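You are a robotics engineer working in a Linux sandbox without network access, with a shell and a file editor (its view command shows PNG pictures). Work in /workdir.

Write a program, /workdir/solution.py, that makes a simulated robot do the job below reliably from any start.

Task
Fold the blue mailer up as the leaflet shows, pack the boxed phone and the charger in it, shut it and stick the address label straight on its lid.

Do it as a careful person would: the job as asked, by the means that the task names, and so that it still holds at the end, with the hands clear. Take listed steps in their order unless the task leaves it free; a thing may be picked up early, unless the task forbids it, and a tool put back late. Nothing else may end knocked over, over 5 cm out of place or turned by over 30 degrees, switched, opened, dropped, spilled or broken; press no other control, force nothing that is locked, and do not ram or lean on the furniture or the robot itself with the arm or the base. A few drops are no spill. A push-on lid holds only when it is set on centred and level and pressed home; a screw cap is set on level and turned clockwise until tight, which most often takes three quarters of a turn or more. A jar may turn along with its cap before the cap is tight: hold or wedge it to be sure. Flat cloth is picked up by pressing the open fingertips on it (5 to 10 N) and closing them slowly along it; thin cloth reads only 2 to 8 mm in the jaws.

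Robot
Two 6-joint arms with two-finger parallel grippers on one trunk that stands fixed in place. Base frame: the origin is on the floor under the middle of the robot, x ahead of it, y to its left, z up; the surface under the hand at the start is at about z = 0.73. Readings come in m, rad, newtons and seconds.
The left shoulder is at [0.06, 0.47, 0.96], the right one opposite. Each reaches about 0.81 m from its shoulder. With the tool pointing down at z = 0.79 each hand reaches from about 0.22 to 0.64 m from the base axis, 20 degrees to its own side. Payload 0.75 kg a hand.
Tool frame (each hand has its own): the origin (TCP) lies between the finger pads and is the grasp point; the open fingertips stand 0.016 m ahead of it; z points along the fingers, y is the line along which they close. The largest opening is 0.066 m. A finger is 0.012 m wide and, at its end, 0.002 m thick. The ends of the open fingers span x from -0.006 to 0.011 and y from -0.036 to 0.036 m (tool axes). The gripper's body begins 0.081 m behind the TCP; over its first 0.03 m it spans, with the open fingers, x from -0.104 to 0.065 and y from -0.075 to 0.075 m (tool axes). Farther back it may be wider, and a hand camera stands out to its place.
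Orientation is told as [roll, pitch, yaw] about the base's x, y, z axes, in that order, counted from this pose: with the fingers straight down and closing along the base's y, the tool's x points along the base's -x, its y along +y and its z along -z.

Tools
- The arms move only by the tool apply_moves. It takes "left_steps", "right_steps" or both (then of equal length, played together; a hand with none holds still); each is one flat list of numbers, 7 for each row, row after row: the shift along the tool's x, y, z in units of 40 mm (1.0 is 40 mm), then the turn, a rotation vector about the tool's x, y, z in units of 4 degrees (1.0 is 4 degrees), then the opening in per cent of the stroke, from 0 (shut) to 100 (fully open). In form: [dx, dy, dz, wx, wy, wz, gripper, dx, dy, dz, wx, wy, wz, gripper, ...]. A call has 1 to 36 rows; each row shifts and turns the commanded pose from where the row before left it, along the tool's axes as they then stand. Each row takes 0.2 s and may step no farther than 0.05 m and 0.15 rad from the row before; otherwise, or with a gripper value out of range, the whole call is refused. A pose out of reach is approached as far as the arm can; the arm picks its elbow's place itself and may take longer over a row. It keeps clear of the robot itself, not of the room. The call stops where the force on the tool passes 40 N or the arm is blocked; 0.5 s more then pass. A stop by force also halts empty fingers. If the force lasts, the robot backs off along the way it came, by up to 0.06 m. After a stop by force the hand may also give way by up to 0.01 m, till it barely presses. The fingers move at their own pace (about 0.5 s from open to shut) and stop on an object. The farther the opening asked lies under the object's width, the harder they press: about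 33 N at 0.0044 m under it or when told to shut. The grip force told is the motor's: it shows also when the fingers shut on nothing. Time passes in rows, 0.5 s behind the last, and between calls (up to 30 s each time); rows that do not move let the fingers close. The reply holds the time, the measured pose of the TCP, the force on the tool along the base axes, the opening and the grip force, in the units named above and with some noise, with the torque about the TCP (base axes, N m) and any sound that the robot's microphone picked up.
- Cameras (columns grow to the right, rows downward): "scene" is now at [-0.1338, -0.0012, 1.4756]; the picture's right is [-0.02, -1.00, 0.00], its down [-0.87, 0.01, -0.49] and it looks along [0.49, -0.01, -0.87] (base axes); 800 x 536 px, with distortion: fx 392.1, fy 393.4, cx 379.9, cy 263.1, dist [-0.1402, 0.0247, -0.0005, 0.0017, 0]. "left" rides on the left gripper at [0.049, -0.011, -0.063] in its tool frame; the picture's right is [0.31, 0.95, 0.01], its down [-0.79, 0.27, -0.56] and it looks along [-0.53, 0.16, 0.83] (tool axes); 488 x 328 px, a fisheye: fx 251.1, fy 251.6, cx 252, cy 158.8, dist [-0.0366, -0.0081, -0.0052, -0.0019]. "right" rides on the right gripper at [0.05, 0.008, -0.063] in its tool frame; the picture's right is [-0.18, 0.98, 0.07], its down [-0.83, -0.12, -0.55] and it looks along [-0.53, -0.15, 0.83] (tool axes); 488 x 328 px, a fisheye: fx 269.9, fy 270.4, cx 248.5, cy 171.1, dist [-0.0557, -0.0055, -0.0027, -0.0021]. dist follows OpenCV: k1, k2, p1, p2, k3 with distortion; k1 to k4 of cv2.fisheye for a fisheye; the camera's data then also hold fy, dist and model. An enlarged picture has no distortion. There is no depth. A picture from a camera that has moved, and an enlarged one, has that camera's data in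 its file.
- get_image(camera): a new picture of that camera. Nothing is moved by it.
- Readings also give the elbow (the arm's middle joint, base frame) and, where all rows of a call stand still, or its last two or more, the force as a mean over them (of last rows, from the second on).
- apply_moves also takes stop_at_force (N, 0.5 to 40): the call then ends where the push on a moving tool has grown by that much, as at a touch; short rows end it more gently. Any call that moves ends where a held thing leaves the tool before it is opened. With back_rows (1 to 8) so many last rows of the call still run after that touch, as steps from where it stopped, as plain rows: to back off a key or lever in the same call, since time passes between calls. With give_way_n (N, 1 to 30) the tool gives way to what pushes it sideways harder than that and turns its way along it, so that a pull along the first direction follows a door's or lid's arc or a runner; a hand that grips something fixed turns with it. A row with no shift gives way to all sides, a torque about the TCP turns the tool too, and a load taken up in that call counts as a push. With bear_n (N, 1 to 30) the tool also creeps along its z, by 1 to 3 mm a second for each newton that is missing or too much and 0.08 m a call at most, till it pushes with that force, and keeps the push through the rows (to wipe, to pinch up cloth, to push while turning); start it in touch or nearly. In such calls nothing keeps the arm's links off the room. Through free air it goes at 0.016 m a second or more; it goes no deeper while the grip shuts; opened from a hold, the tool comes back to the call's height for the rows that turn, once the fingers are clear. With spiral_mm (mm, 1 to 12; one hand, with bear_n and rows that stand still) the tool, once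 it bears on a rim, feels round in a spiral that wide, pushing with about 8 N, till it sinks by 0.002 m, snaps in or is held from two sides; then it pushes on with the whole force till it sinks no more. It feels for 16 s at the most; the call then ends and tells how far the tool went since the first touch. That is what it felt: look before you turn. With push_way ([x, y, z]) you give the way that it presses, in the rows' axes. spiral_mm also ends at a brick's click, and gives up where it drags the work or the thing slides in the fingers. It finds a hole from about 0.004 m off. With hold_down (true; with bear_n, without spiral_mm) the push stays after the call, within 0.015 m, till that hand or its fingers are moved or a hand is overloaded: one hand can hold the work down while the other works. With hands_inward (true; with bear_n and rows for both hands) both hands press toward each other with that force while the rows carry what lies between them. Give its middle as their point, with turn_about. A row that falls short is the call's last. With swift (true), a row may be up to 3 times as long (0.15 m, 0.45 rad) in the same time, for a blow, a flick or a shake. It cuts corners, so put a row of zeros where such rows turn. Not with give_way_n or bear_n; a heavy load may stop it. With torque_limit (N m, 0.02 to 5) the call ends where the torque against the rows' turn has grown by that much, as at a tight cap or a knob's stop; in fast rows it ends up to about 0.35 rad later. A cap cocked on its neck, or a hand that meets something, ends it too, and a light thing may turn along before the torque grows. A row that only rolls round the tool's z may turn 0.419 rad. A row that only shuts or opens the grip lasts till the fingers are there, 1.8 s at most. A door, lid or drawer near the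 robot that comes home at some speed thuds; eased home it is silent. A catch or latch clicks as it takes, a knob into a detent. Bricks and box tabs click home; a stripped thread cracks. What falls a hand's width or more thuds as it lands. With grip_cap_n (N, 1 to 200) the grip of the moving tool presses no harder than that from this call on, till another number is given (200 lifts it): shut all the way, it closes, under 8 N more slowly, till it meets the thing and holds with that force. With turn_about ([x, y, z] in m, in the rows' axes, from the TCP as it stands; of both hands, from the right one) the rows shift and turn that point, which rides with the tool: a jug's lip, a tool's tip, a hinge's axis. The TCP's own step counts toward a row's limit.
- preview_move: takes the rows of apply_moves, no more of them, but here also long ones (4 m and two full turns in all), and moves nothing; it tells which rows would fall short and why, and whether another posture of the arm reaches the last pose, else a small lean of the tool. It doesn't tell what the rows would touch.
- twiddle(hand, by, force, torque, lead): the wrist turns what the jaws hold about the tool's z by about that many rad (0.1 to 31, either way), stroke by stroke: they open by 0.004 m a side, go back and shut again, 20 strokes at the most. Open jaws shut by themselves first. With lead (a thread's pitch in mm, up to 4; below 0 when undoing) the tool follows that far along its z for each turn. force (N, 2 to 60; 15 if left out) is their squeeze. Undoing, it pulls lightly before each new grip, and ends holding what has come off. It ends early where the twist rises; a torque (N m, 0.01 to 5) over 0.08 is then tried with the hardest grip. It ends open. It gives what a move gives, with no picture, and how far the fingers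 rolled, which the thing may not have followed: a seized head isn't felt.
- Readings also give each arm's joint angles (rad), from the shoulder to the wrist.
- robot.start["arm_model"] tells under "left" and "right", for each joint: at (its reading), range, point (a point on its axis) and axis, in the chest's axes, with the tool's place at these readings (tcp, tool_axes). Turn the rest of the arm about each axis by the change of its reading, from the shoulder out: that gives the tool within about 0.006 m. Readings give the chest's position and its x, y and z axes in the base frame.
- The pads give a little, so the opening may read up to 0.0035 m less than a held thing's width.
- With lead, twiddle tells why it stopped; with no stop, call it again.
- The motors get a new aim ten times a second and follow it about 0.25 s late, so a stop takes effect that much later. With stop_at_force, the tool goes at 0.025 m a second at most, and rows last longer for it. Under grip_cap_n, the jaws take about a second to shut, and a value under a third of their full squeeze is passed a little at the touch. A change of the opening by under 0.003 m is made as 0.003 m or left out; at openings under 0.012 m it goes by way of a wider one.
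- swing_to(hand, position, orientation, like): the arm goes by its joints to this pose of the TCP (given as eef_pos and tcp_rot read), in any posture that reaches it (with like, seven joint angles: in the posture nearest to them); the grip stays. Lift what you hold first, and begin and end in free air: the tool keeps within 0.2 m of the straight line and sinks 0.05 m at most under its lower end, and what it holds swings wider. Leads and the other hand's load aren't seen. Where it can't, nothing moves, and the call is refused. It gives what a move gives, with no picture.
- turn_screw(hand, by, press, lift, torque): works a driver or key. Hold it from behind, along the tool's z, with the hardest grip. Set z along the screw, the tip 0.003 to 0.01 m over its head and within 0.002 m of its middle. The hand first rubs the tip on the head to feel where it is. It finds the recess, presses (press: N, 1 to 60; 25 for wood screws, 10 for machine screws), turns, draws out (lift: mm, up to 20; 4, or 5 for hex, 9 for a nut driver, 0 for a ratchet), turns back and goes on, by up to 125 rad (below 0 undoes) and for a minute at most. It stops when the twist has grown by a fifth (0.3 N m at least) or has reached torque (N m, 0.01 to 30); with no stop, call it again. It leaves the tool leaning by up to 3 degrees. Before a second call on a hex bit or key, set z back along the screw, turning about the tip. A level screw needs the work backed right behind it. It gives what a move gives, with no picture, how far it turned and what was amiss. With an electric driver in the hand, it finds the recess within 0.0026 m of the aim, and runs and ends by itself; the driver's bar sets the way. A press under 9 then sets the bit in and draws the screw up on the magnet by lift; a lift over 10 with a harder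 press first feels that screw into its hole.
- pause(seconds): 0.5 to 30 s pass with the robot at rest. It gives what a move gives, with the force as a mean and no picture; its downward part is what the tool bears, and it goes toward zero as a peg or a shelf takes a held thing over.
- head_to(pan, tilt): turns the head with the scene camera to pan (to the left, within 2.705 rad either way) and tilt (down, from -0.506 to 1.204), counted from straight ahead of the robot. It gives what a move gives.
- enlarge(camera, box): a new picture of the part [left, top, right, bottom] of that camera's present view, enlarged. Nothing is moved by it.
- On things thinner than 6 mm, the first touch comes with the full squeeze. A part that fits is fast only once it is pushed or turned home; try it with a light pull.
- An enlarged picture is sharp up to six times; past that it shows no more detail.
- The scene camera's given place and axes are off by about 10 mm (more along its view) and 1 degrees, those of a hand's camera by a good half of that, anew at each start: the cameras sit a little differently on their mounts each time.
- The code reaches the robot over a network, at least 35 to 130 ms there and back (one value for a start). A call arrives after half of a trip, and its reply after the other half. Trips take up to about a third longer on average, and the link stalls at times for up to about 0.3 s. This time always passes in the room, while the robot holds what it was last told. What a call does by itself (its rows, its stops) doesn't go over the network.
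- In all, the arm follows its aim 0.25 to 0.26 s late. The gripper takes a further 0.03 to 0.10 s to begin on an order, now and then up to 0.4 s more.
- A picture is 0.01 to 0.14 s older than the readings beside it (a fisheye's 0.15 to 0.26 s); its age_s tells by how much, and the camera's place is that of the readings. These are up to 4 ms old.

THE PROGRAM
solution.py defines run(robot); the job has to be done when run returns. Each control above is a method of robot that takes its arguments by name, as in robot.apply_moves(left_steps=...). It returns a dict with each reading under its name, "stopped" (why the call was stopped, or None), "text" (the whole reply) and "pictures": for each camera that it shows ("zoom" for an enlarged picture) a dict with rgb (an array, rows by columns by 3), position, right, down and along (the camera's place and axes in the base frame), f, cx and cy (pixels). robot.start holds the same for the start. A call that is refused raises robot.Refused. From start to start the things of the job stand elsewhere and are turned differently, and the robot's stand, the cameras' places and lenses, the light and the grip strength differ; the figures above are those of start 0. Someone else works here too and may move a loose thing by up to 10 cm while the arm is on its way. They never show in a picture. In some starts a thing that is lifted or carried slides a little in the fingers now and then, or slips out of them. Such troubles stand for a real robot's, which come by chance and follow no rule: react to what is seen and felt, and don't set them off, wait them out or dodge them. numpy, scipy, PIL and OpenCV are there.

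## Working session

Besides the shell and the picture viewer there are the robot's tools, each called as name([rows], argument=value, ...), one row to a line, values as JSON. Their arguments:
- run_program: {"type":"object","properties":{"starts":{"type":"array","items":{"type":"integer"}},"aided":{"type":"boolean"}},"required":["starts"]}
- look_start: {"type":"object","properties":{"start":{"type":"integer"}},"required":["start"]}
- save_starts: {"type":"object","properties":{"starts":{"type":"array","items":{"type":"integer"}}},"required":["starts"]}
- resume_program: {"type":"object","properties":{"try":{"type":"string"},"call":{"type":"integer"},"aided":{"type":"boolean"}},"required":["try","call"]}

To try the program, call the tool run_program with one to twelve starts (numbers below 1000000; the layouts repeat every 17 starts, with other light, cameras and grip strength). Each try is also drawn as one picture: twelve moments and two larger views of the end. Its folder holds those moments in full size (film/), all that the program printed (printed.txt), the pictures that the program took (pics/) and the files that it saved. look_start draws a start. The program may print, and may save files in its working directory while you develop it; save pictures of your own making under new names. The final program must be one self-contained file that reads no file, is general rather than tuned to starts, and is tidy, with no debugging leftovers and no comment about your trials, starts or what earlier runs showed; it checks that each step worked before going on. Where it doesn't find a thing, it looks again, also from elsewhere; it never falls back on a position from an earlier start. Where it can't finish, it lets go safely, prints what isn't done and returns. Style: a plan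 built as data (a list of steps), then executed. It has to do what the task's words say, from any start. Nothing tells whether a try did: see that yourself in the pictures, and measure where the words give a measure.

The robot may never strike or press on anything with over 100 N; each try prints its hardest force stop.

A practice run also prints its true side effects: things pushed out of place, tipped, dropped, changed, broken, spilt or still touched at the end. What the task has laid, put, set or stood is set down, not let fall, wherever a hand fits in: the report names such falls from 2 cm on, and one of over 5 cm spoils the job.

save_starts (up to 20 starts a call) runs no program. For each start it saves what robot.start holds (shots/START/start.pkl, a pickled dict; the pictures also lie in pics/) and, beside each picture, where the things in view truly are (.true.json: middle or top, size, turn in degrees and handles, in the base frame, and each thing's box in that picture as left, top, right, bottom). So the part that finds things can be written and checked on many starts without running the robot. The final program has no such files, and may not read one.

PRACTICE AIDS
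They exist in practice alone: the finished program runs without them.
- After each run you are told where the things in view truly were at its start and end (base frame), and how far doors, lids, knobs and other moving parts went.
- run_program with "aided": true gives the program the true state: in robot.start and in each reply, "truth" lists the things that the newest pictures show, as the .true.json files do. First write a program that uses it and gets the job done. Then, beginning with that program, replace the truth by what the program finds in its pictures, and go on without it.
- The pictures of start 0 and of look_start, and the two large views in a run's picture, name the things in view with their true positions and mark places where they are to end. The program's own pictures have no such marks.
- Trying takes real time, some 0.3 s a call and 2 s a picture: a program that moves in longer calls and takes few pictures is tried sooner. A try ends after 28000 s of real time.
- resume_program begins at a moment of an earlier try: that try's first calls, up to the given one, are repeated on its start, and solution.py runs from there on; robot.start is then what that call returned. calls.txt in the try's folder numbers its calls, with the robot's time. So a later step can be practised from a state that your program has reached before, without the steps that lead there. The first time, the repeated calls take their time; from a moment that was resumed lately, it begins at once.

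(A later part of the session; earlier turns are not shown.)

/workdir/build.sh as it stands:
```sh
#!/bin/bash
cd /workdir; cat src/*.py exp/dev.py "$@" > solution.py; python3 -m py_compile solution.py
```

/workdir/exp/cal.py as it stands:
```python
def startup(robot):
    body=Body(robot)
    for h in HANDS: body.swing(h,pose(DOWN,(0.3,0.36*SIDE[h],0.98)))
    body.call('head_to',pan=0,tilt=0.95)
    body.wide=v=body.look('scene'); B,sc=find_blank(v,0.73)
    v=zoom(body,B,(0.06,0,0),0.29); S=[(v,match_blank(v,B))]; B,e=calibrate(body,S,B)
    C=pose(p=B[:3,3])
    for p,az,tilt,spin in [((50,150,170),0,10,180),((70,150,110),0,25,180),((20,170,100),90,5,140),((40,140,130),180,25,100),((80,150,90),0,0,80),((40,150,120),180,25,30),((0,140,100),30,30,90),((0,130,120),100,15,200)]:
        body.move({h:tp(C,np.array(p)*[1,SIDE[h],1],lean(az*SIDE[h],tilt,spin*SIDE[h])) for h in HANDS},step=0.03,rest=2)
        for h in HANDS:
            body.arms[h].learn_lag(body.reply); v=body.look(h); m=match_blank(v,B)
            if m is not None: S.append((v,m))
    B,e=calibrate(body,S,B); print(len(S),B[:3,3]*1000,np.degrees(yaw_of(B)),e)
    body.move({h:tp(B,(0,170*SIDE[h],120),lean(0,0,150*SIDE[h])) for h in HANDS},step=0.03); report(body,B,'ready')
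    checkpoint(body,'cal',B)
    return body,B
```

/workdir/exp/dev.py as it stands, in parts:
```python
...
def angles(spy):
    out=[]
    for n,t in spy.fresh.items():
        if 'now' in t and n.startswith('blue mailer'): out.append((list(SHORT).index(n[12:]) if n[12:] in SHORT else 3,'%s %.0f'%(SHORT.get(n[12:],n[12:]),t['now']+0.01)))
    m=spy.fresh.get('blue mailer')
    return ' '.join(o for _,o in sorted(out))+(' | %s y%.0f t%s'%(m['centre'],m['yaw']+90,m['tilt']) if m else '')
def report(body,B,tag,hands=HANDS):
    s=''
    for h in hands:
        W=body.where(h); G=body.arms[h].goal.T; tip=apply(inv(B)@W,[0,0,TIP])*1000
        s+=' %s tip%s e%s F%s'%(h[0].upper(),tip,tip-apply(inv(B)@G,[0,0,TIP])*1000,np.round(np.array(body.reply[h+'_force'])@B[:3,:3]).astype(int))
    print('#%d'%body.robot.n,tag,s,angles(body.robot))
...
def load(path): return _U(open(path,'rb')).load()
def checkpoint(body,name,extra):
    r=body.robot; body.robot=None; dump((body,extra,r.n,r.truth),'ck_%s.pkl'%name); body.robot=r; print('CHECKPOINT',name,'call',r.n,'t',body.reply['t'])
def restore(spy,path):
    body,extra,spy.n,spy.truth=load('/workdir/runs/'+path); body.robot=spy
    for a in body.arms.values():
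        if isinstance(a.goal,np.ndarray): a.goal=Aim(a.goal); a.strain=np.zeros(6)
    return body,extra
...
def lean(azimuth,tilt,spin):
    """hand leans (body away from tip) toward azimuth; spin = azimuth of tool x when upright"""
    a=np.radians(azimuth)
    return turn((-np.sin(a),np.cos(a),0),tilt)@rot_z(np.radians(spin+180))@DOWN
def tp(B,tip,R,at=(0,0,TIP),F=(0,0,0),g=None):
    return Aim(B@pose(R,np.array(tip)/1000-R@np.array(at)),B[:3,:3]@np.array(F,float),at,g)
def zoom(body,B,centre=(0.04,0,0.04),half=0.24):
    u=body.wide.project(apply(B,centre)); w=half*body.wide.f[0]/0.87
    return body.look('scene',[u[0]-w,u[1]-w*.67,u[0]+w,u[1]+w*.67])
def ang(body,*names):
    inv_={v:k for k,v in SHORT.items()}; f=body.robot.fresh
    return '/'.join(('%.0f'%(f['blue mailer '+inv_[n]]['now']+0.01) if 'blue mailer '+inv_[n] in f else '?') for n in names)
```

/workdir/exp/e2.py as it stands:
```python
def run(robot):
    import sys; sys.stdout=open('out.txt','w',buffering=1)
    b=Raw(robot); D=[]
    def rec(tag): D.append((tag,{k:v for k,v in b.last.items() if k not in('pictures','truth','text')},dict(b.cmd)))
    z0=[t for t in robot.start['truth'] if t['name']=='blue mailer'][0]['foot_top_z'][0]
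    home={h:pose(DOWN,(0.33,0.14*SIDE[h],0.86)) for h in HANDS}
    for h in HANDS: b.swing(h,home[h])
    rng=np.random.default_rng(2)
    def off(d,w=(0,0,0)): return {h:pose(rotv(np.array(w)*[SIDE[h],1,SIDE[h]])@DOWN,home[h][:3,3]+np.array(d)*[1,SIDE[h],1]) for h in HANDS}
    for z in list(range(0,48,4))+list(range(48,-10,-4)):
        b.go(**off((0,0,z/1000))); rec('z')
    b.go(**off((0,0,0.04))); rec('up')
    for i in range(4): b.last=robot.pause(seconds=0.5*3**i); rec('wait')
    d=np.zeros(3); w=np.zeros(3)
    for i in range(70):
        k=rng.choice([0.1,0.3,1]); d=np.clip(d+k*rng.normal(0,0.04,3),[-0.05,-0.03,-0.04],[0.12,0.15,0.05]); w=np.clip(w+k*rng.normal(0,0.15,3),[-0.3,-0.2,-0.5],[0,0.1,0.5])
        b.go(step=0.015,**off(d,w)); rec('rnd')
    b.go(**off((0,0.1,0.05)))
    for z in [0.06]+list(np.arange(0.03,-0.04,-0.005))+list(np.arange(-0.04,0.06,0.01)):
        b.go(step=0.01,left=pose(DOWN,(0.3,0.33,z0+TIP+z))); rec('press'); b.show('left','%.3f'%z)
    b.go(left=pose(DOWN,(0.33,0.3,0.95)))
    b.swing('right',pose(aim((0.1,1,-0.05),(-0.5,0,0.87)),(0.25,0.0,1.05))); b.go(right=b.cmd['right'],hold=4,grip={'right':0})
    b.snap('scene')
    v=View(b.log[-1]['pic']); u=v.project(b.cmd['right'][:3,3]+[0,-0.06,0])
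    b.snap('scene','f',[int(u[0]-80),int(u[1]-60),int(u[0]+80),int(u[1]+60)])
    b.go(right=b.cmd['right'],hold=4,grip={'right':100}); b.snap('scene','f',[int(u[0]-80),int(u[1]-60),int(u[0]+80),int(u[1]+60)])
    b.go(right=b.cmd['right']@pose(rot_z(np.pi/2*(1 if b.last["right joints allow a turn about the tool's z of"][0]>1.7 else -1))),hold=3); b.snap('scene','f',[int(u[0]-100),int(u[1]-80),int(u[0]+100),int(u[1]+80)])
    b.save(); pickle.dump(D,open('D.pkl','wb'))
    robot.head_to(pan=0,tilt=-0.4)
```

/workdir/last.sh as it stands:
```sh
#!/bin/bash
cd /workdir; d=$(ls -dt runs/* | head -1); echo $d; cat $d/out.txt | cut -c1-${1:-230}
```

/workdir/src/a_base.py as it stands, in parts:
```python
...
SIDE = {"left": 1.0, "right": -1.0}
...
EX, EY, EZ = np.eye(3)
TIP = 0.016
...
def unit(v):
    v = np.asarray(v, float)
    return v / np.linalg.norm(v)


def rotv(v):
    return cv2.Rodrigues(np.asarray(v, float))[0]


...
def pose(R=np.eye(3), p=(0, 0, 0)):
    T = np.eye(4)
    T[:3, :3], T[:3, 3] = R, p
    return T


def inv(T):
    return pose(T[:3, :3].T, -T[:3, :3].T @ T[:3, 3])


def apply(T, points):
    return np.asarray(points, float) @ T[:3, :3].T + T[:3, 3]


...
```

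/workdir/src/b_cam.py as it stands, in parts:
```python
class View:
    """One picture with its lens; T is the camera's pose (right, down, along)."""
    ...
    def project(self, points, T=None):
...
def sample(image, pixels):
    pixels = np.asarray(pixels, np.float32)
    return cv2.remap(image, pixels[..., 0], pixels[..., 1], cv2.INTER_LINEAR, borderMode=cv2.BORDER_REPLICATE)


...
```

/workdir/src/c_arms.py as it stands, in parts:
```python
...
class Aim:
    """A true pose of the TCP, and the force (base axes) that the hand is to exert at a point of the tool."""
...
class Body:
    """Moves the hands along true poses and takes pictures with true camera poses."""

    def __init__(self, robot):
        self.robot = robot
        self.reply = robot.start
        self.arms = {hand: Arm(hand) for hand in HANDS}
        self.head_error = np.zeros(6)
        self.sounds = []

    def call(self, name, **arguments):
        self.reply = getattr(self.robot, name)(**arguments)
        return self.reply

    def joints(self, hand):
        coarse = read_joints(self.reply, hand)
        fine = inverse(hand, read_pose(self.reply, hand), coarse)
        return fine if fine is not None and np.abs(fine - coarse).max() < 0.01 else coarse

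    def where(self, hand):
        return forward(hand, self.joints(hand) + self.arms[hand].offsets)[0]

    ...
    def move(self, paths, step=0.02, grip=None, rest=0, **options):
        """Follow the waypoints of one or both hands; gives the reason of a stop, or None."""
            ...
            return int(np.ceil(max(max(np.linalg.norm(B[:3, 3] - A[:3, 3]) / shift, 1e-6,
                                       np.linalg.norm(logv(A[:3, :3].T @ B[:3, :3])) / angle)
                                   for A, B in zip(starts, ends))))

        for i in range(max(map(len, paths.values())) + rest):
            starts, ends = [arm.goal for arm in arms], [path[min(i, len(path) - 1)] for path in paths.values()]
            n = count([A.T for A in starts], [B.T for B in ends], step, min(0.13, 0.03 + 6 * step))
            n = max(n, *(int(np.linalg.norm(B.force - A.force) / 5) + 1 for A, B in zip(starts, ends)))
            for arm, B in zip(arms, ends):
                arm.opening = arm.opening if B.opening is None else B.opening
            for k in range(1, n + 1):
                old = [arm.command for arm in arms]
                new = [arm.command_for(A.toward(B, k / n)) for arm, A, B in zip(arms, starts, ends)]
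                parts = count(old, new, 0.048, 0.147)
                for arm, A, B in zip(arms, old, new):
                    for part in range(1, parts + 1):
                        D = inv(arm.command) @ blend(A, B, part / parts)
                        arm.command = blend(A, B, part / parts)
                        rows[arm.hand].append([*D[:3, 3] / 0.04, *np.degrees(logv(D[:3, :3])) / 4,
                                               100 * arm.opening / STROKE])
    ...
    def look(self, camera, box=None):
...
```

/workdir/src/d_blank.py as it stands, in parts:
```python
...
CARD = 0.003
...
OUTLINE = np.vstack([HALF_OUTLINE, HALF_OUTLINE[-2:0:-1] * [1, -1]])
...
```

run_program(starts=[8], aided=true)

```text
start 8: the program ran to its end; ended at 214 s after 78 calls; force stops 0; side effects: post box is still touched; picture: runs/012_start8/film.png
truly, at the start (base frame, m): blue mailer middle [0.338, 0.002, 0.728], turned -83.0 degrees; boxed phone middle [0.522, 0.42, 0.735], turned -39.0 degrees; blue mailer inside top [0.342, 0.002, 0.73], turned -83.0 degrees; charger middle [0.52, 0.267, 0.736], turned -76.0 degrees; address label middle [0.505, -0.302, 0.802], turned -90.0 degrees; blue mailer left inner wall middle [0.315, 0.188, 0.728], turned to -0.0 degrees (shut 90.0, open 0.0); blue mailer left wall top middle [0.319, 0.156, 0.728], turned to -0.0 degrees (shut 90.0, open 0.0); blue mailer left outer wall middle [0.323, 0.124, 0.728], turned to -0.0 degrees (shut 90.0, open 0.0); blue mailer left back ear middle [0.403, 0.123, 0.728], turned to 0.0 degrees (shut 90.0, open 0.0); blue mailer left lid wing middle [0.484, 0.124, 0.728], turned to 0.0 degrees (shut 90.0, open 0.0); blue mailer left front ear middle [0.245, 0.103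, 0.728], turned to -0.0 degrees (shut 90.0, open 0.0); blue mailer back wall middle [0.418, 0.012, 0.728], turned to -0.0 degrees (shut 90.0, open 0.0); blue mailer right front ear middle [0.273, -0.12, 0.728], turned to -0.0 degrees (shut 90.0, open 0.0); blue mailer front wall middle [0.258, -0.008, 0.728], turned to 0.0 degrees (shut 90.0, open 0.0); blue mailer right outer wall middle [0.353, -0.12, 0.728], turned to -0.0 degrees (shut 90.0, open 0.0); blue mailer lid middle [0.497, 0.021, 0.728], turned to -0.0 degrees (shut 90.0, open 0.0)
truly, at the end (base frame, m): blue mailer middle [0.34, 0.001, 0.728], turned -81.0 degrees; boxed phone middle [0.522, 0.42, 0.735], turned -39.0 degrees; blue mailer inside top [0.344, 0.001, 0.73], turned -81.0 degrees; charger middle [0.52, 0.267, 0.736], turned -76.0 degrees; address label middle [0.505, -0.302, 0.802], turned -90.0 degrees; blue mailer right back ear middle [0.432, -0.073, 0.751], turned to 97.8 degrees (shut 90.0, open 0.0); blue mailer left back ear middle [0.402, 0.124, 0.728], turned to 0.0 degrees (shut 90.0, open 0.0); blue mailer left outer wall middle [0.322, 0.122, 0.728], turned to 0.0 degrees (shut 90.0, open 0.0); blue mailer right outer wall middle [0.359, -0.121, 0.728], turned to -0.0 degrees (shut 90.0, open 0.0); blue mailer back wall middle [0.42, 0.013, 0.728], turned to 0.0 degrees (shut 90.0, open 0.0); blue mailer left wall top middle [0.317, 0.155, 0.728], turned to -0.0 degrees (shut 90.0, open 0.0); blue mailer right wall top middle [0.363, -0.153, 0.728], turned to -0.0 degrees (shut 90.0, open 0.0); blue mailer right lid wing middle [0.514, -0.078, 0.728], turned to -0.0 degrees (shut 90.0, open 0.0); blue mailer right inner wall middle [0.368, -0.185, 0.728], turned to -0.0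 degrees (shut 90.0, open 0.0); blue mailer left inner wall middle [0.312, 0.186, 0.728], turned to -0.0 degrees (shut 90.0, open 0.0); blue mailer left lid wing middle [0.483, 0.127, 0.728], turned to 0.0 degrees (shut 90.0, open 0.0)
truly, parts that move: blue mailer left inner wall turns from 90 (shut) to 0 (open) degrees: -0 at the start, -0 to -0 on the way, -0 at the end; blue mailer left wall top turns from 90 (shut) to 0 (open) degrees: -0 at the start, -0 to -0 on the way, -0 at the end; blue mailer left outer wall turns from 90 (shut) to 0 (open) degrees: -0 at the start, -0 to -0 on the way, 0 at the end; blue mailer left back ear turns from 90 (shut) to 0 (open) degrees: 0 at the start, 0 to 0 on the way, 0 at the end; blue mailer left lid wing turns from 90 (shut) to 0 (open) degrees: 0 at the start, 0 to 0 on the way, 0 at the end; blue mailer left front ear turns from 90 (shut) to 0 (open) degrees: -0 at the start, -0 to -0 on the way, 0 at the end; blue mailer back wall turns from 90 (shut) to 0 (open) degrees: -0 at the start, -0 to -0 on the way, 0 at the end; blue mailer right front ear turns from 90 (shut) to 0 (open) degrees: -0 at the start, -0 to -0 on the way, -0 at the end
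```

```bash
cd /workdir; ./last.sh 400
```

```text
runs/012_start8
17 [338.    1.3 727.5] 6.763724453431091 0.16383878334036592
#30 ready  L tip[  1.3 169.4 121.6] e[ 1.3 -0.6  1.6] F[ 2 -1  2] R tip[  -0.2 -171.1  120.5] e[-0.2 -1.1  0.5] F[-3 -3  0] Lfe 0 Lbe 0 Low 0 Lwt 0 Liw 0 Lwg 0 Rfe 0 Rbe 0 Row 0 Rwt 0 Riw 0 | [0.338, 0.002, 0.728] y7 t0
CHECKPOINT cal call 30 t 29.8
#32 hold  L tip[42.1 72.   4.3] e[2.1 2.  1.3] F[ 4 -4 29] BW 0 LID 0 Lfe 0 Lbe 0 Low 0 Lwt 0 Liw 0 Lwg 0 Row 0 Rwt 0 Riw 0 | [0.338, 0.001, 0.728] y7 t0
dn(142.8,-1.5 F3,8) 0/0; in(136.1,0.3 F14,1) 1/0; 10(134.4,9.5 F7,-2) 13/0; 20(131.7,17.8 F8,-1) 23/0; 30(127.8,25.1 F4,-2) 29/0; 40(115.7,28.8 F1,-3) 10/0; free(151.9,89.7 F-0,-2) 10/0; 
CHECKPOINT ear call 42 t 47.4
45(125.8,22.8 F4,-3) 35/0; rel(132.8,6.5 F-2,2) 15/0; 15/0
60(114.8,34.3 F3,-0) 54/0; rel(133.2,6.6 F-1,2) 25/0; 25/0
90(91.9,40.3 F4,1) 85/0; rel(134.6,4.9 F-1,1) 41/0; 41/0
90(93.0,39.2 F4,2) 83/0; rel(132.9,4.8 F0,1) 43/0; 43/0
90(92.4,40.4 F5,0) 84/0; w(91.7,40.5 F5,0) 85/0; rel(133.1,5.9 F-1,3) 49/0; 49/0
120(74.1,36.1 F5,2) 112/0; rel(133.2,6.0 F-1,1) 57/0; 57/0
150(57.5,23.0 F4,3) 144/0; rel(126.4,18.7 F-1,2) 74/0; 74/0
150(56.5,23.2 F4,2) 145/0; rel(128.0,18.6 F-0,1) 78/0; 78/0
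178(52.8,10.0 F11,8) 168/0; rel(112.0,32.8 F-4,-2) 89/0; 89/0
178(52.8,11.4 F9,7) 165/0; w(52.7,11.1 F9,6) 166/0; rel(112.5,33.2 F-3,-3) 98/0; 98/0
98/0
#77 end  L tip[41.9 73.   4.3] e[1.9 3.  1.3] F[ 2 -1 32] R tip[  79.7 -116.4   31.7] e[1.7 0.3 0.2] F[ 5  3 -2] BW 0 Lbe 0 Low 0 Lwt 0 Liw 0 Lwg 0 Rbe 98 Row 0 Rwt 0 Riw 0 Rwg 0 | [0.34, 0.001, 0.728] y9 t0
```

```bash
cd /workdir; cat > exp/e8.py <<'E'
import time
def main(robot):
    body,B=restore(robot,'012_start8/ck_ear.pkl')
    h='right'; s=-1
    def rep(tag,names): print('%s %s'%(tag,ang(body,*names)),end='; ')
    N=('Rbe',)
    R=lean(-90,20,-90); at=(-0.004,0,TIP); body.arms[h].opening=0
    body.move({h:[tp(B,(78,-165,90),R,at),tp(B,(78,-150,4),R,at)]})
    def P(a,L=47,c=90):
        a=np.radians(a); return (c+L*np.cos(a)-2,L*np.sin(a)-7) if a<1.2 else (c+(L-8)*np.cos(a)+1.5*np.sin(a),1.5+(L-8)*np.sin(a)-1.5*np.cos(a))
    lo=14
    for top,wait in ((105,0),(105,15),(105,15),(105,30),(105,60),(105,120),(105,120),(178,0),(178,30),(178,60)):
        body.move({h:[tp(B,(78,-P(a)[0],P(a)[1]),R,at) for a in np.linspace(lo,top,8)]},step=0.01); rep(top,N)
        for i in range(0,wait,30): body.call('pause',seconds=min(30,wait))
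        rep('w%d'%wait,N)
        lo=45 if top<150 else 90
        body.move({h:[tp(B,(78,-P(a)[0],P(a)[1]),R,at) for a in np.linspace(top,lo,8)]},step=0.01); rep('rel',N); print(body.reply['t'],time.time()%10000)
    # push it back
    R=lean(-90,0,-90); at=(0.008,0,TIP)
    body.move({h:[tp(B,(78,-100,70),R,at),tp(B,(78,-30,70),R,at),tp(B,(78,-30,25),R,at)]})
    for y in (60,70,80,90,100,110):
        body.move({h:tp(B,(78,-y,25),R,at)},step=0.01); rep(y,N)
        body.move({h:tp(B,(78,-30,25),R,at)},step=0.01); rep('rel',N); print()
E
./build.sh exp/cal.py exp/e8.py
```

```text
(no output)
```

resume_program(try="012_start8", call=42, aided=true)

```text
start 8: the program ran to its end; ended at 580 s after 50 calls; force stops 0; side effects: post box is still touched; picture: runs/013_start8/film.png
truly, at the start (base frame, m): blue mailer middle [0.338, 0.002, 0.728], turned -83.0 degrees; boxed phone middle [0.522, 0.42, 0.735], turned -39.0 degrees; blue mailer inside top [0.342, 0.002, 0.73], turned -83.0 degrees; charger middle [0.52, 0.267, 0.736], turned -76.0 degrees; address label middle [0.505, -0.302, 0.802], turned -90.0 degrees; blue mailer left inner wall middle [0.315, 0.188, 0.728], turned to -0.0 degrees (shut 90.0, open 0.0); blue mailer left wall top middle [0.319, 0.156, 0.728], turned to -0.0 degrees (shut 90.0, open 0.0); blue mailer left outer wall middle [0.323, 0.124, 0.728], turned to -0.0 degrees (shut 90.0, open 0.0); blue mailer left back ear middle [0.403, 0.123, 0.728], turned to 0.0 degrees (shut 90.0, open 0.0); blue mailer left lid wing middle [0.484, 0.124, 0.728], turned to 0.0 degrees (shut 90.0, open 0.0); blue mailer left front ear middle [0.245, 0.103, 0.728], turned to -0.0 degrees (shut 90.0, open 0.0);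 blue mailer back wall middle [0.418, 0.012, 0.728], turned to -0.0 degrees (shut 90.0, open 0.0); blue mailer right front ear middle [0.273, -0.12, 0.728], turned to -0.0 degrees (shut 90.0, open 0.0); blue mailer front wall middle [0.258, -0.008, 0.728], turned to 0.0 degrees (shut 90.0, open 0.0); blue mailer right outer wall middle [0.353, -0.12, 0.728], turned to -0.0 degrees (shut 90.0, open 0.0); blue mailer lid middle [0.497, 0.021, 0.728], turned to -0.0 degrees (shut 90.0, open 0.0)
truly, at the end (base frame, m): blue mailer middle [0.34, 0.002, 0.728], turned -81.0 degrees; boxed phone middle [0.522, 0.42, 0.735], turned -39.0 degrees; blue mailer inside top [0.344, 0.002, 0.73], turned -81.0 degrees; charger middle [0.52, 0.267, 0.736], turned -76.0 degrees; address label middle [0.505, -0.302, 0.802], turned -90.0 degrees; blue mailer left back ear middle [0.401, 0.125, 0.728], turned to 0.0 degrees (shut 90.0, open 0.0); blue mailer left outer wall middle [0.321, 0.123, 0.728], turned to 0.0 degrees (shut 90.0, open 0.0); blue mailer right back ear middle [0.432, -0.071, 0.751], turned to 100.7 degrees (shut 90.0, open 0.0); blue mailer back wall middle [0.42, 0.014, 0.728], turned to 0.0 degrees (shut 90.0, open 0.0); blue mailer left wall top middle [0.316, 0.156, 0.728], turned to -0.0 degrees (shut 90.0, open 0.0); blue mailer lid middle [0.499, 0.026, 0.728], turned to -0.0 degrees (shut 90.0, open 0.0); blue mailer left inner wall middle [0.311, 0.187, 0.728], turned to -0.0 degrees (shut 90.0, open 0.0); blue mailer right lid wing middle [0.515, -0.076, 0.728], turned to -0.0 degrees (shut 90.0, open 0.0); blue mailer left lid wing middle [0.483, 0.129, 0.728], turned to 0.0 degrees (shut 90.0, open 0.0); blue mailer left front ear middle [0.244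, 0.1, 0.728], turned to 0.0 degrees (shut 90.0, open 0.0); blue mailer right outer wall middle [0.359, -0.12, 0.728], turned to -0.0 degrees (shut 90.0, open 0.0)
truly, parts that move: blue mailer left inner wall turns from 90 (shut) to 0 (open) degrees: -0 at the start, -0 to -0 on the way, -0 at the end; blue mailer left wall top turns from 90 (shut) to 0 (open) degrees: -0 at the start, -0 to -0 on the way, -0 at the end; blue mailer left outer wall turns from 90 (shut) to 0 (open) degrees: -0 at the start, -0 to -0 on the way, 0 at the end; blue mailer left back ear turns from 90 (shut) to 0 (open) degrees: 0 at the start, 0 to 0 on the way, 0 at the end; blue mailer left lid wing turns from 90 (shut) to 0 (open) degrees: 0 at the start, 0 to 0 on the way, 0 at the end; blue mailer left front ear turns from 90 (shut) to 0 (open) degrees: -0 at the start, -0 to -0 on the way, 0 at the end; blue mailer back wall turns from 90 (shut) to 0 (open) degrees: -0 at the start, -0 to -0 on the way, 0 at the end; blue mailer right front ear turns from 90 (shut) to 0 (open) degrees: -0 at the start, -0 to -0 on the way, -0 at the end
```

```bash
cd /workdir; ./last.sh 400
```

```text
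runs/013_start8
105 97; w0 97; rel 48; 56.9 9385.28181219101
105 96; w15 96; rel 56; 77.0 9412.926490068436
105 97; w15 97; rel 57; 96.8 9442.76904964447
105 96; w30 97; rel 57; 131.7 9491.853374481201
105 99; w60 100; rel 58; 197.1 9572.783447504044
105 97; w120 97; rel 58; 323.6 9736.069242477417
105 98; w120 98; rel 58; 450.2 9918.520827293396
178 163; w0 163; rel 88; 455.9 9928.269859790802
178 166; w30 167; rel 101; 490.8 9972.83950972557
178 163; w60 165; rel 101; 556.2 64.88521385192871
   TEXT 80 right hand out of reach, approached as far as the arm can: row 10 (row 10: the arm would meet the other arm; short by 0.007 m and 0.0 rad)
60 101; rel 101; 
70 101; rel 101; 
80 101; rel 101; 
90 101; rel 101; 
100 101; rel 101; 
110 101; rel 101; 
```

```bash
cd /workdir
cat > lib.py <<'E'
import glob,pickle,json,sys
for _f in sorted(glob.glob('/workdir/src/*.py')): exec(compile(open(_f).read(),_f,'exec'))
exec(open('/workdir/exp/dev.py').read())
def shot(s):
    r=pickle.load(open(f'/workdir/shots/{s}/start.pkl','rb')); T={}
    for c in ('scene','left','right'):
        for t in json.load(open(f'/workdir/shots/{s}/pics/000_{c}.true.json'))['things']: T[t['name']]=t
    return r,T
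E
cat > top.py <<'E'
exec(open('lib.py').read())
ims=[]
for s in range(17):
    r,T=shot(s); v=View(r['pictures']['scene']); z=T['blue mailer']['foot_top_z'][0]
    c=0.0028; ys=np.arange(0.55,-0.55,-c); xs=np.arange(0.8,0.1,-c)
    Y,X=np.meshgrid(ys,xs); im=sample(v.rgb,v.project(np.stack([X,Y,X*0+z],-1))).astype(np.uint8).copy()
    P=OUTLINE+[0.37,0]; cv2.polylines(im,[np.c_[(0.55-P[:,1])/c,(0.8-P[:,0])/c].astype(np.int32)],True,(255,0,0),1)
    cv2.putText(im,str(s),(5,240),0,0.7,(255,255,0),2); ims.append(im)
    print(s,*[(n[:5],T[n]['centre'][:2],T[n]['yaw']) for n in ('blue mailer','boxed phone','charger','label feeder','address label') if n in T])
ims+=[ims[0]*0]*3
cv2.imwrite('pics/top.png',np.vstack([np.hstack(ims[i:i+4]) for i in range(0,20,4)])[...,::-1])
E
python3 top.py
```

```text
0 ('blue ', [0.317, -0.063], -87.0) ('boxed', [0.469, 0.3], -59.0) ('charg', [0.259, 0.244], 174.0) ('label', [0.449, -0.342], -83.0) ('addre', [0.404, -0.347], -83.0)
1 ('blue ', [0.324, -0.037], -94.0) ('boxed', [0.395, 0.352], -53.0) ('charg', [0.27, 0.309], -124.0) ('addre', [0.507, -0.308], -49.0)
2 ('blue ', [0.351, -0.075], -105.0) ('boxed', [0.492, 0.336], -8.0) ('charg', [0.286, 0.322], -132.0) ('addre', [0.458, -0.342], -114.0)
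3 ('blue ', [0.335, 0.025], -100.0) ('boxed', [0.576, 0.292], 131.0) ('charg', [0.388, 0.339], 124.0) ('addre', [0.278, -0.305], -94.0)
4 ('blue ', [0.355, -0.042], -88.0) ('boxed', [0.532, 0.398], 56.0) ('charg', [0.443, 0.217], -104.0) ('addre', [0.49, -0.326], -93.0)
5 ('blue ', [0.294, 0.073], -123.0) ('boxed', [0.418, 0.439], -101.0) ('charg', [0.267, 0.32], 128.0) ('addre', [0.428, -0.215], -114.0)
6 ('blue ', [0.334, -0.061], -82.0) ('boxed', [0.45, 0.225], 155.0) ('charg', [0.332, 0.326], 97.0) ('addre', [0.45, -0.358], -115.0)
7 ('blue ', [0.326, -0.028], -94.0) ('boxed', [0.386, 0.406], -134.0) ('charg', [0.543, 0.123], 65.0) ('addre', [0.442, -0.308], -83.0)
8 ('blue ', [0.338, 0.002], -83.0) ('boxed', [0.522, 0.42], -39.0) ('charg', [0.52, 0.267], -76.0) ('addre', [0.505, -0.302], -90.0)
9 ('blue ', [0.308, 0.054], -89.0) ('boxed', [0.594, 0.256], 140.0) ('charg', [0.467, 0.295], -113.0) ('addre', [0.512, -0.209], -77.0)
10 ('blue ', [0.269, 0.019], -97.0) ('boxed', [0.466, 0.292], -149.0) ('charg', [0.249, 0.375], 146.0) ('addre', [0.399, -0.221], -109.0)
11 ('blue ', [0.313, 0.065], -102.0) ('boxed', [0.544, 0.259], 43.0) ('charg', [0.281, 0.327], 111.0) ('label', [0.395, -0.267], -66.0) ('addre', [0.354, -0.286], -66.0)
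12 ('blue ', [0.347, -0.018], -93.0) ('boxed', [0.42, 0.395], 99.0) ('charg', [0.282, 0.345], -142.0) ('addre', [0.474, -0.288], -95.0)
13 ('blue ', [0.332, -0.087], -96.0) ('boxed', [0.537, 0.073], 178.0) ('charg', [0.268, 0.262], -77.0) ('addre', [0.458, -0.444], -106.0)
14 ('blue ', [0.358, 0.063], -126.0) ('boxed', [0.635, 0.186], -1.0) ('charg', [0.524, 0.381], 104.0) ('addre', [0.478, -0.389], -79.0)
15 ('blue ', [0.374, -0.041], -78.0) ('boxed', [0.52, 0.188], -27.0) ('charg', [0.252, 0.354], -23.0) ('addre', [0.468, -0.375], -114.0)
16 ('blue ', [0.358, -0.077], -79.0) ('boxed', [0.452, 0.228], -19.0) ('charg', [0.345, 0.27], -2.0) ('addre', [0.513, -0.297], -102.0)
```

View /workdir/pics/top.png

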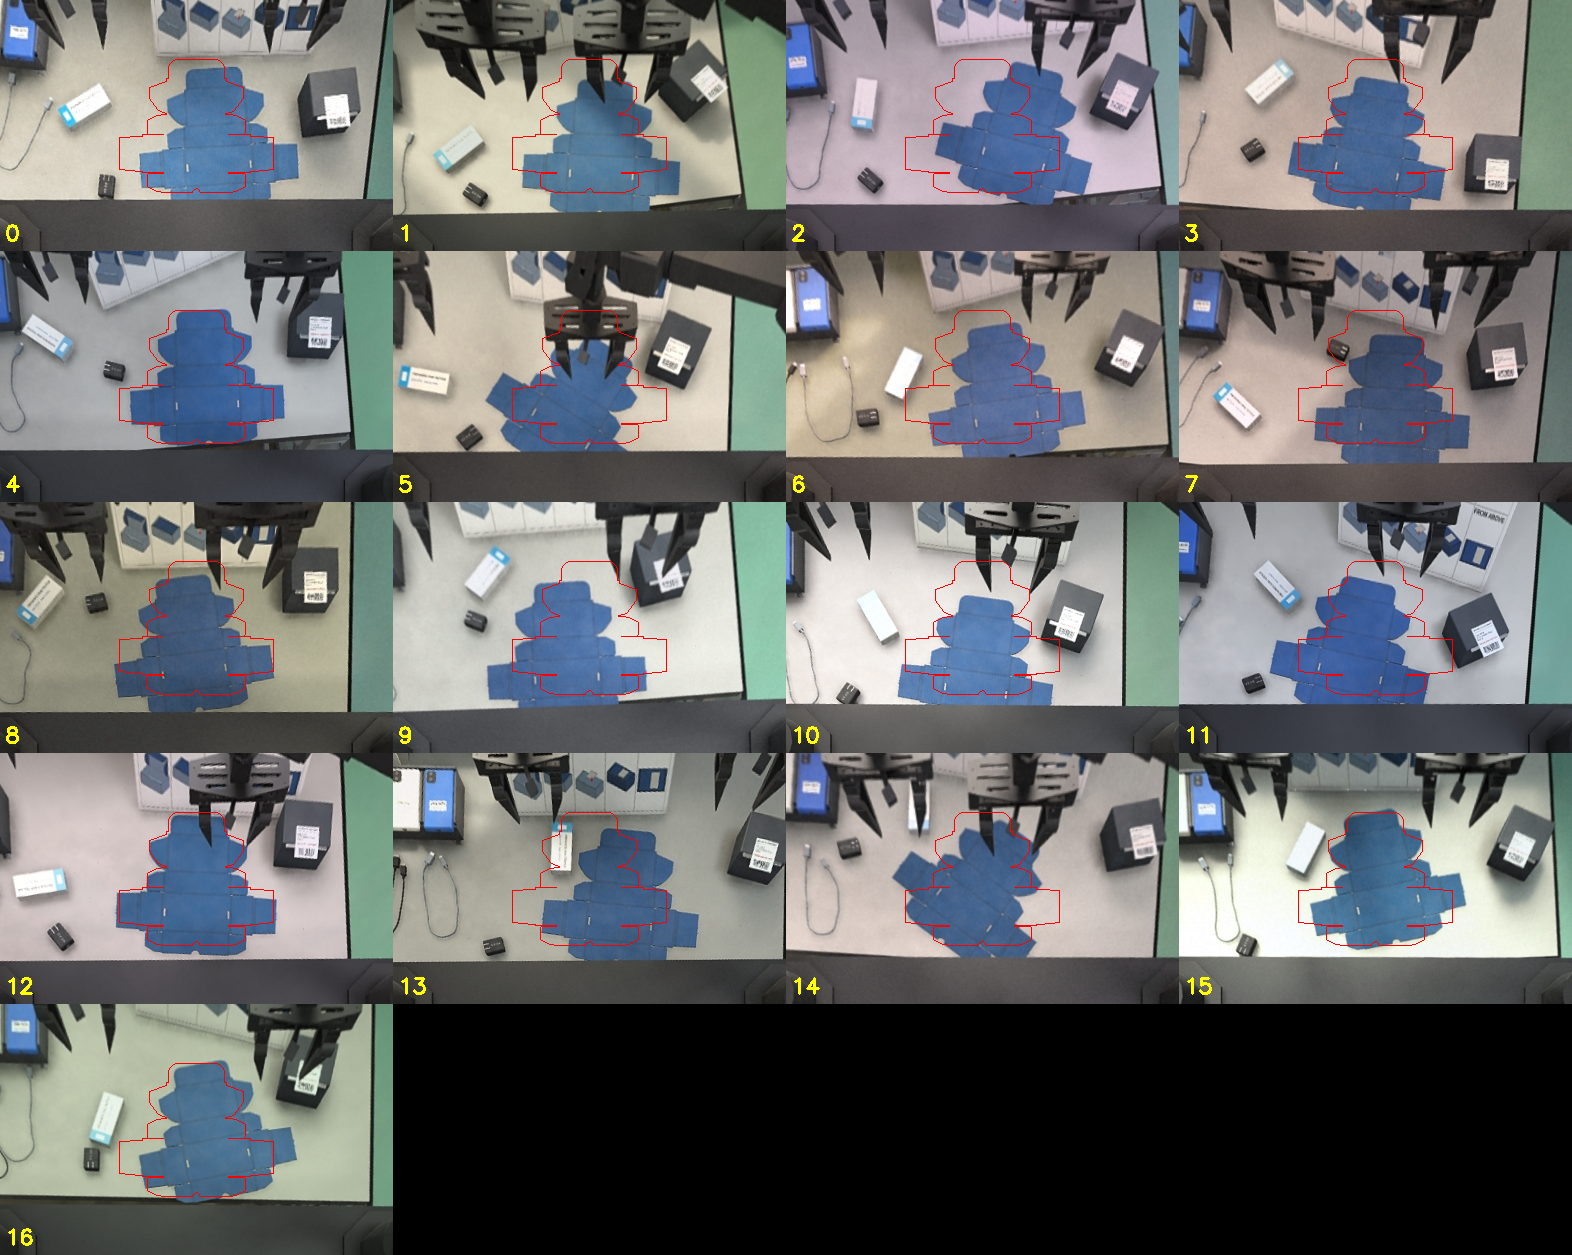

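```bash
cd /workdir; cat > src/e_panels.py <<'E'


def mm(*values):
    return np.array(values, float) / 1000


def both_halves(*half):
    return [*half, *((x, -y) for x, y in half[::-1])]


def panel_table():
    """Each panel's parent, a point and the direction of its crease, and its corners, all in the flat blank."""
    table = {
        "floor": (None, (0, 0), EX, both_halves((-51.5, 93.4), (51.5, 93.4))),
        "front": ("floor", (-51.5, 0), EY, both_halves((-99, 0), (-102.2, 7.8), (-110, 11), (-110, 90), (-51.5, 90))[1:]),
        "back": ("floor", (51.5, 0), -EY, both_halves((51.5, 90), (110, 90))),
        "lid": ("back", (110.4, 0), -EY, both_halves((110.4, 82.5), (209.5, 82.5))),
        "flap": ("lid", (209.5, 0), -EY, both_halves((209.5, 77.7), (241.5, 77.7), (249.6, 75.5), (256.4, 70.6),
                                                     (261, 63.5), (262.6, 56)))}
    ear = [(54.7, 90), (54.7, 133), (58, 136.8), (92.1, 136.8), (106.8, 112.3), (108.3, 90)]
    for side, s in SIDE.items():
        for name, parent, y, corners in (
                ("front ear", "front", 90, [(-x, y) for x, y in ear[::-1]]), ("back ear", "back", 90, ear),
                ("outer", "floor", 93.4, [(-53, 93.4), (-53, 152.3), (53, 152.3), (53, 93.4)]),
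                ("top", side + " outer", 152.3, [(-49.2, 152.3), (-49, 159), (49, 159), (49.2, 152.3)]),
                ("inner", side + " top", 159, [(-49, 159), (-45.9, 215.1), (45.9, 215.1), (49, 159)]),
                ("wing", "lid", 82, [(111.5, 82), (115.3, 94.6), (121.4, 105.4), (131.2, 115.3), (142.5, 124.3),
                                     (155.5, 131.8), (185.5, 131.8), (203.5, 82)])):
            table[f"{side} {name}"] = (parent, (0, s * y), s * EX, [(x, s * y) for x, y in corners][::int(s)])
    return {name: (parent, mm(*pivot, 1.5), axis, mm(*corners)) for name, (parent, pivot, axis, corners) in table.items()}


PANELS = panel_table()


def panel_pose(name, angles):
    """Carries points of the flat blank to where they are with the creases at these angles (degrees)."""
    parent, pivot, axis, _ = PANELS[name]
    if parent is None:
        return np.eye(4)
    R = rotv(axis * np.radians(angles.get(name, 0)))
    return panel_pose(parent, angles) @ pose(R, pivot - R @ pivot)
E
python3 - <<'E'
s=open('/workdir/src/c_arms.py').read()
s=s.replace('''            for arm, B in zip(arms, ends):
                arm.opening = arm.opening if B.opening is None else B.opening
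            for k in range(1, n + 1):
''','''            openings = [(arm.opening, arm.opening if B.opening is None else B.opening) for arm, B in zip(arms, ends)]
            for k in range(1, n + 1):
                for arm, (a, b) in zip(arms, openings):
                    arm.opening = a + (b - a) * k / n
''')
open('/workdir/src/c_arms.py','w').write(s)
E
cat > exp/geo.py <<'E'
def hand_parts(o):
    def box(x,y,z): return np.array([(a,b,c) for a in x for b in y for c in z],float)
    o=o*500; P={}
    for s in (1,-1):
        P['finger%+d'%s]=np.vstack([box((-4,8),(o,o+2),(16,)),box((-28,28),(o,o+22),(-44,-81))])*[1,s,1]
    P['cam']=box((33,65),(-22,22),(-81,-52)); P['rail']=box((-35,35),(-75,75),(-111,-81)); P['d405']=box((-104,-35),(-22,22),(-125,-85)); P['motor']=box((-30,30),(-35,35),(-220,-111))
    return {k:v/1000 for k,v in P.items()}
from scipy.spatial import ConvexHull
def draw(items,eye,target,size=(520,400),f=1500):
    """items: (points, colour) convex solids"""
    z=unit(np.array(target)-eye); x=unit(np.cross(z,EZ)); C=inv(pose(np.column_stack([x,np.cross(z,x),z]),eye))
    im=np.full((size[1],size[0],3),235,np.uint8); zb=np.zeros(size[::-1]); V,U=np.mgrid[:size[1],:size[0]]
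    for P,col in items:
        P=apply(C,P); H=ConvexHull(P); uv=P[:,:2]/P[:,2:]*f+np.array(size)/2
        for s,e in zip(H.simplices,H.equations):
            if e[3]<=0: continue
            m=cv2.fillConvexPoly(np.zeros(size[::-1],np.uint8),np.round(uv[s]).astype(np.int32),1)>0
            w=-(e[0]*(U[m]-size[0]/2)/f+e[1]*(V[m]-size[1]/2)/f+e[2])/e[3]; w=np.minimum(w,1/P[s,2].min()); k=w>zb[m]; vv,uu=V[m][k],U[m][k]
            zb[vv,uu]=w[k]; im[vv,uu]=np.array(col)*(0.55+0.45*max(0,e[:3]@unit([-.4,-.7,-.6])))
    return im
def solids(B,angles,hands):
    it=[]
    for n,(_,_,_,c) in PANELS.items(): it.append((apply(B@panel_pose(n,angles),np.vstack([np.c_[c,c[:,0]*0+z] for z in (0,CARD)])),(90,140,240)))
    for h,(T,o) in hands.items(): it+=[(apply(T,P),(230,120,110) if h=='left' else (120,200,120)) for P in hand_parts(o).values()]
    return it
E
cat > exp/e9.py <<'E'
def main(robot):
    body,B=restore(robot,'012_start8/ck_cal.pkl')
    h='left'; o='right'
    def rep(tag,names,end='; '):
        f=apply(inv(B)@body.where(h),body.arms[h].goal.at)*1000; F=np.array(body.reply[h+'_force'])@B[:3,:3]
        print('%s%s F%s q5 %.1f g%.1f %s'%(tag,f,np.round(F).astype(int),body.joints(h)[4],body.reply[h+'_grip_width']*1000,ang(body,*names)))
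    Rh=lean(-150,15,90)
    body.move({o:[tp(B,(0,-55,100),Rh),tp(B,(0,-55,12),Rh)]},grip={o:0.0})
    body.move({o:[tp(B,(0,-55,3),Rh),tp(B,(0,-55,3),Rh,F=(0,0,-18))]},step=0.004); report(body,B,'hold',[o])
    N=('Lwg','LID','BW'); at=(0.002,0.033,TIP); x=170; edge=132; L=50
    def A(y,z,t,F=(0,0)): return tp(B,(x,y,z),lean(90,t,180),at,(0,*F))
    body.move({h:[A(edge+5,60,12),A(edge+5,10,12)]}); body.move({h:[A(edge+5,0,12,(0,-3)),A(edge,0,12,(-6,-2))]},step=0.003); rep('in',N)
    for a,t,b in ((10,12,0),(20,12,0),(25,30,3),(28,45,8),(32,58,16),(32,58,22)):
        c,n=np.cos(np.radians(a)),np.sin(np.radians(a)); push=6 if b<5 else 0; t_=np.radians(t)
        body.move({h:A(edge-L+L*c-b*np.sin(t_),L*n-b*np.cos(t_),t,(-push*c,-push*n))},step=0.005); rep(a,N)
    def G(angles,g):
        at=np.array([0.002,max(g,0.003)/2,TIP]); R=lean(90,90,180)
        return Aim(B@panel_pose('left wing',angles)@pose(R,mm(x,110,0)-R@at),at=at,opening=g)
    body.move({h:[G({'left wing':32},g) for g in (0.055,0.044,0.033,0.022,0.011,0)]},rest=3); rep('pinch',N)
    zoom(body,B); checkpoint(body,'wing',B)
    for a,w in ((10,32),(20,30),(35,20),(50,10),(65,0),(80,0),(45,0)):
        body.move({h:G({'left wing':w,'back':a},0)},step=0.01); rep(a,N)
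    zoom(body,B); report(body,B,'end')
E
./build.sh exp/e9.py
```

```text
(no output)
```

resume_program(try="012_start8", call=30, aided=true)

```text
start 8: the program ran to its end; ended at 62 s after 20 calls; force stops 0; side effects: post box is still touched; picture: runs/014_start8/film.png
truly, at the start (base frame, m): blue mailer middle [0.338, 0.002, 0.728], turned -83.0 degrees; boxed phone middle [0.522, 0.42, 0.735], turned -39.0 degrees; blue mailer inside top [0.342, 0.002, 0.73], turned -83.0 degrees; charger middle [0.52, 0.267, 0.736], turned -76.0 degrees; address label middle [0.505, -0.302, 0.802], turned -90.0 degrees; blue mailer left inner wall middle [0.315, 0.188, 0.728], turned to -0.0 degrees (shut 90.0, open 0.0); blue mailer left wall top middle [0.319, 0.156, 0.728], turned to -0.0 degrees (shut 90.0, open 0.0); blue mailer left outer wall middle [0.323, 0.124, 0.728], turned to -0.0 degrees (shut 90.0, open 0.0); blue mailer left back ear middle [0.403, 0.123, 0.728], turned to 0.0 degrees (shut 90.0, open 0.0); blue mailer left lid wing middle [0.484, 0.124, 0.728], turned to 0.0 degrees (shut 90.0, open 0.0); blue mailer left front ear middle [0.245, 0.103, 0.728], turned to -0.0 degrees (shut 90.0, open 0.0); blue mailer back wall middle [0.418, 0.012, 0.728], turned to -0.0 degrees (shut 90.0, open 0.0); blue mailer right front ear middle [0.273, -0.12, 0.728], turned to -0.0 degrees (shut 90.0, open 0.0); blue mailer front wall middle [0.258, -0.008, 0.728], turned to 0.0 degrees (shut 90.0, open 0.0); blue mailer right outer wall middle [0.353, -0.12, 0.728], turned to -0.0 degrees (shut 90.0, open 0.0); blue mailer lid middle [0.497, 0.021, 0.728], turned to -0.0 degrees (shut 90.0, open 0.0)
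truly, at the end (base frame, m): blue mailer middle [0.339, 0.001, 0.728], turned -84.0 degrees; boxed phone middle [0.522, 0.42, 0.735], turned -39.0 degrees; blue mailer inside top [0.343, 0.002, 0.73], turned -84.0 degrees; charger middle [0.522, 0.268, 0.736], turned -76.0 degrees; address label middle [0.505, -0.302, 0.802], turned -90.0 degrees; blue mailer right outer wall middle [0.352, -0.121, 0.728], turned to 0.0 degrees (shut 90.0, open 0.0); blue mailer left lid wing middle [0.487, 0.122, 0.729], turned to 0.3 degrees (shut 90.0, open 0.0); blue mailer right front ear middle [0.272, -0.119, 0.728], turned to 0.0 degrees (shut 90.0, open 0.0); blue mailer front wall middle [0.258, -0.008, 0.728], turned to 0.0 degrees (shut 90.0, open 0.0); blue mailer right wall top middle [0.356, -0.154, 0.728], turned to -0.0 degrees (shut 90.0, open 0.0); blue mailer left back ear middle [0.405, 0.122, 0.728], turned to 0.0 degrees (shut 90.0, open 0.0); blue mailer right back ear middle [0.43, -0.102, 0.728], turned to 0.0 degrees (shut 90.0, open 0.0); blue mailer back wall middle [0.419, 0.01, 0.728], turned to -0.0 degrees (shut 90.0, open 0.0); blue mailer right inner wall middle [0.359, -0.185, 0.728], turned to -0.0 degrees (shut 90.0, open 0.0); blue mailer lid middle [0.498, 0.019, 0.728], turned to 0.0 degrees (shut 90.0, open 0.0); blue mailer left outer wall middle [0.325, 0.124, 0.728], turned to 0.0 degrees (shut 90.0, open 0.0)
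truly, parts that move: blue mailer left inner wall turns from 90 (shut) to 0 (open) degrees: -0 at the start, -0 to -0 on the way, -0 at the end; blue mailer left wall top turns from 90 (shut) to 0 (open) degrees: -0 at the start, -0 to -0 on the way, 0 at the end; blue mailer left outer wall turns from 90 (shut) to 0 (open) degrees: -0 at the start, -0 to -0 on the way, 0 at the end; blue mailer left back ear turns from 90 (shut) to 0 (open) degrees: 0 at the start, 0 to 0 on the way, 0 at the end; blue mailer left lid wing turns from 90 (shut) to 0 (open) degrees: 0 at the start, 0 to 0.3 on the way, 0.3 at the end; blue mailer left front ear turns from 90 (shut) to 0 (open) degrees: -0 at the start, -0 to -0 on the way, -0 at the end; blue mailer back wall turns from 90 (shut) to 0 (open) degrees: -0 at the start, -0 to -0 on the way, -0 at the end; blue mailer right front ear turns from 90 (shut) to 0 (open) degrees: -0 at the start, -0 to -0 on the way, 0 at the end
```

```bash
cd /workdir; ./last.sh 400
```

```text
runs/014_start8
#32 hold  R tip[ -2.4 -57.2   0.4] e[-2.4 -2.2 -2.6] F[ 3  1 17] FW 0 BW 0 Lbe 0 Low 0 Lwt 0 Liw 0 Rfe 0 Rbe 0 Row 0 Rwt 0 Riw 0 | [0.338, 0.002, 0.728] y7 t0
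in[167.6 130.1   0.5] F[-3 10  2] q5 0.9 g65.9 0/0/0
10[165.7 121.9  15.5] F[ 0  0 -3] q5 0.9 g65.9 0/0/0
20[164.3 120.8  19.3] F[-1  0 -3] q5 0.9 g65.9 0/0/0
25[164.7 120.9  17. ] F[ 5 -4 -2] q5 0.7 g65.9 0/0/0
28[168.6 122.2  15.8] F[ 1 -1  2] q5 0.7 g65.9 0/0/0
32[169.1 113.1  16.9] F[ 0 -2  1] q5 0.8 g65.9 0/0/0
32[171.8 107.5  14.2] F[-4  3  3] q5 0.8 g65.9 0/0/0
pinch[169.7 107.7  14.9] F[1 0 2] q5 0.9 g0.0 0/0/0
CHECKPOINT wing call 42 t 52.0
10[167.  108.4  32.5] F[ 4 -2 -4] q5 0.8 g0.0 0/0/0
20[157.2 109.1  53.2] F[ 4 -2 -3] q5 0.8 g0.0 0/0/0
35[143.9 111.   74.3] F[ 1 -2  2] q5 1.0 g0.0 0/0/0
50[123.8 111.5  91.4] F[ 1 -1  1] q5 1.3 g0.0 0/?/0
65[102.6 111.  106.8] F[-3  1  3] q5 1.4 g0.0 0/?/0
80[ 73.9 110.5 117.6] F[ 4 -1 -4] q5 1.4 g0.0 ?/?/0
45[136.6 110.9  81.2] F[-4  1  4] q5 1.4 g0.0 0/0/0
#50 end  L tip[136.9 110.8  83.7] e[ 0.2  0.8 -3. ] F[-4  1  4] R tip[ -2.1 -57.4   0.3] e[-2.1 -2.4 -2.7] F[ 0 -1 22] FW 0 BW 0 LID 0 Lbe 0 Low 0 Lwg 0 Rfe 0 Rbe 0 Row 0 Rwt 0 Riw 0 | [0.339, 0.001, 0.728] y6 t0
```

```bash
cd /workdir; cat > exp/e10.py <<'E'
def tipzoom(body,h,at,w=60):
    v=View(body.robot.start0[h]) if 0 else body.look(h); u=v.project(apply(body.where(h),at)); body.look(h,[u[0]-w,u[1]-w*.67,u[0]+w,u[1]+w*.67])
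def main(robot):
    body,B=restore(robot,'012_start8/ck_cal.pkl')
    h='left'; o='right'
    def rep(tag,names,end='; '):
        f=apply(inv(B)@body.where(h),body.arms[h].goal.at)*1000; F=np.array(body.reply[h+'_force'])@B[:3,:3]
        print('%s%s F%s %s'%(tag,f,np.round(F).astype(int),ang(body,*names)))
    Rh=lean(-150,15,90)
    body.move({o:[tp(B,(0,-55,100),Rh),tp(B,(0,-55,12),Rh)]},grip={o:0.0})
    body.move({o:[tp(B,(0,-55,3),Rh),tp(B,(0,-55,3),Rh,F=(0,0,-18))]},step=0.004); report(body,B,'hold',[o])
    N=('Lwg','LID','BW'); at=(0.002,0.033,TIP); x=170; edge=132; L=50
    def A(y,z,t,F=(0,0)): return tp(B,(x,y,z),lean(90,t,180),at,(0,*F))
    body.move({h:[A(edge+5,60,12),A(edge+5,10,12)]}); rep('up',N)
    body.move({h:[A(edge+5,0,12,(0,-3))]},step=0.003); rep('dn',N); tipzoom(body,h,at)
    body.move({h:[A(edge,0,12,(-6,-2))]},step=0.003); rep('in',N); tipzoom(body,h,at)
    for a in (0,2,4,6,8,10):
        c,n=np.cos(np.radians(a)),np.sin(np.radians(a)); push=6
        body.move({h:A(edge-L+L*c,L*n,12,(-push*c,-push*n))},step=0.005); rep(a,N)
        if a<5: tipzoom(body,h,at)
    zoom(body,B)
E
./build.sh exp/e10.py
```

```text
(no output)
```

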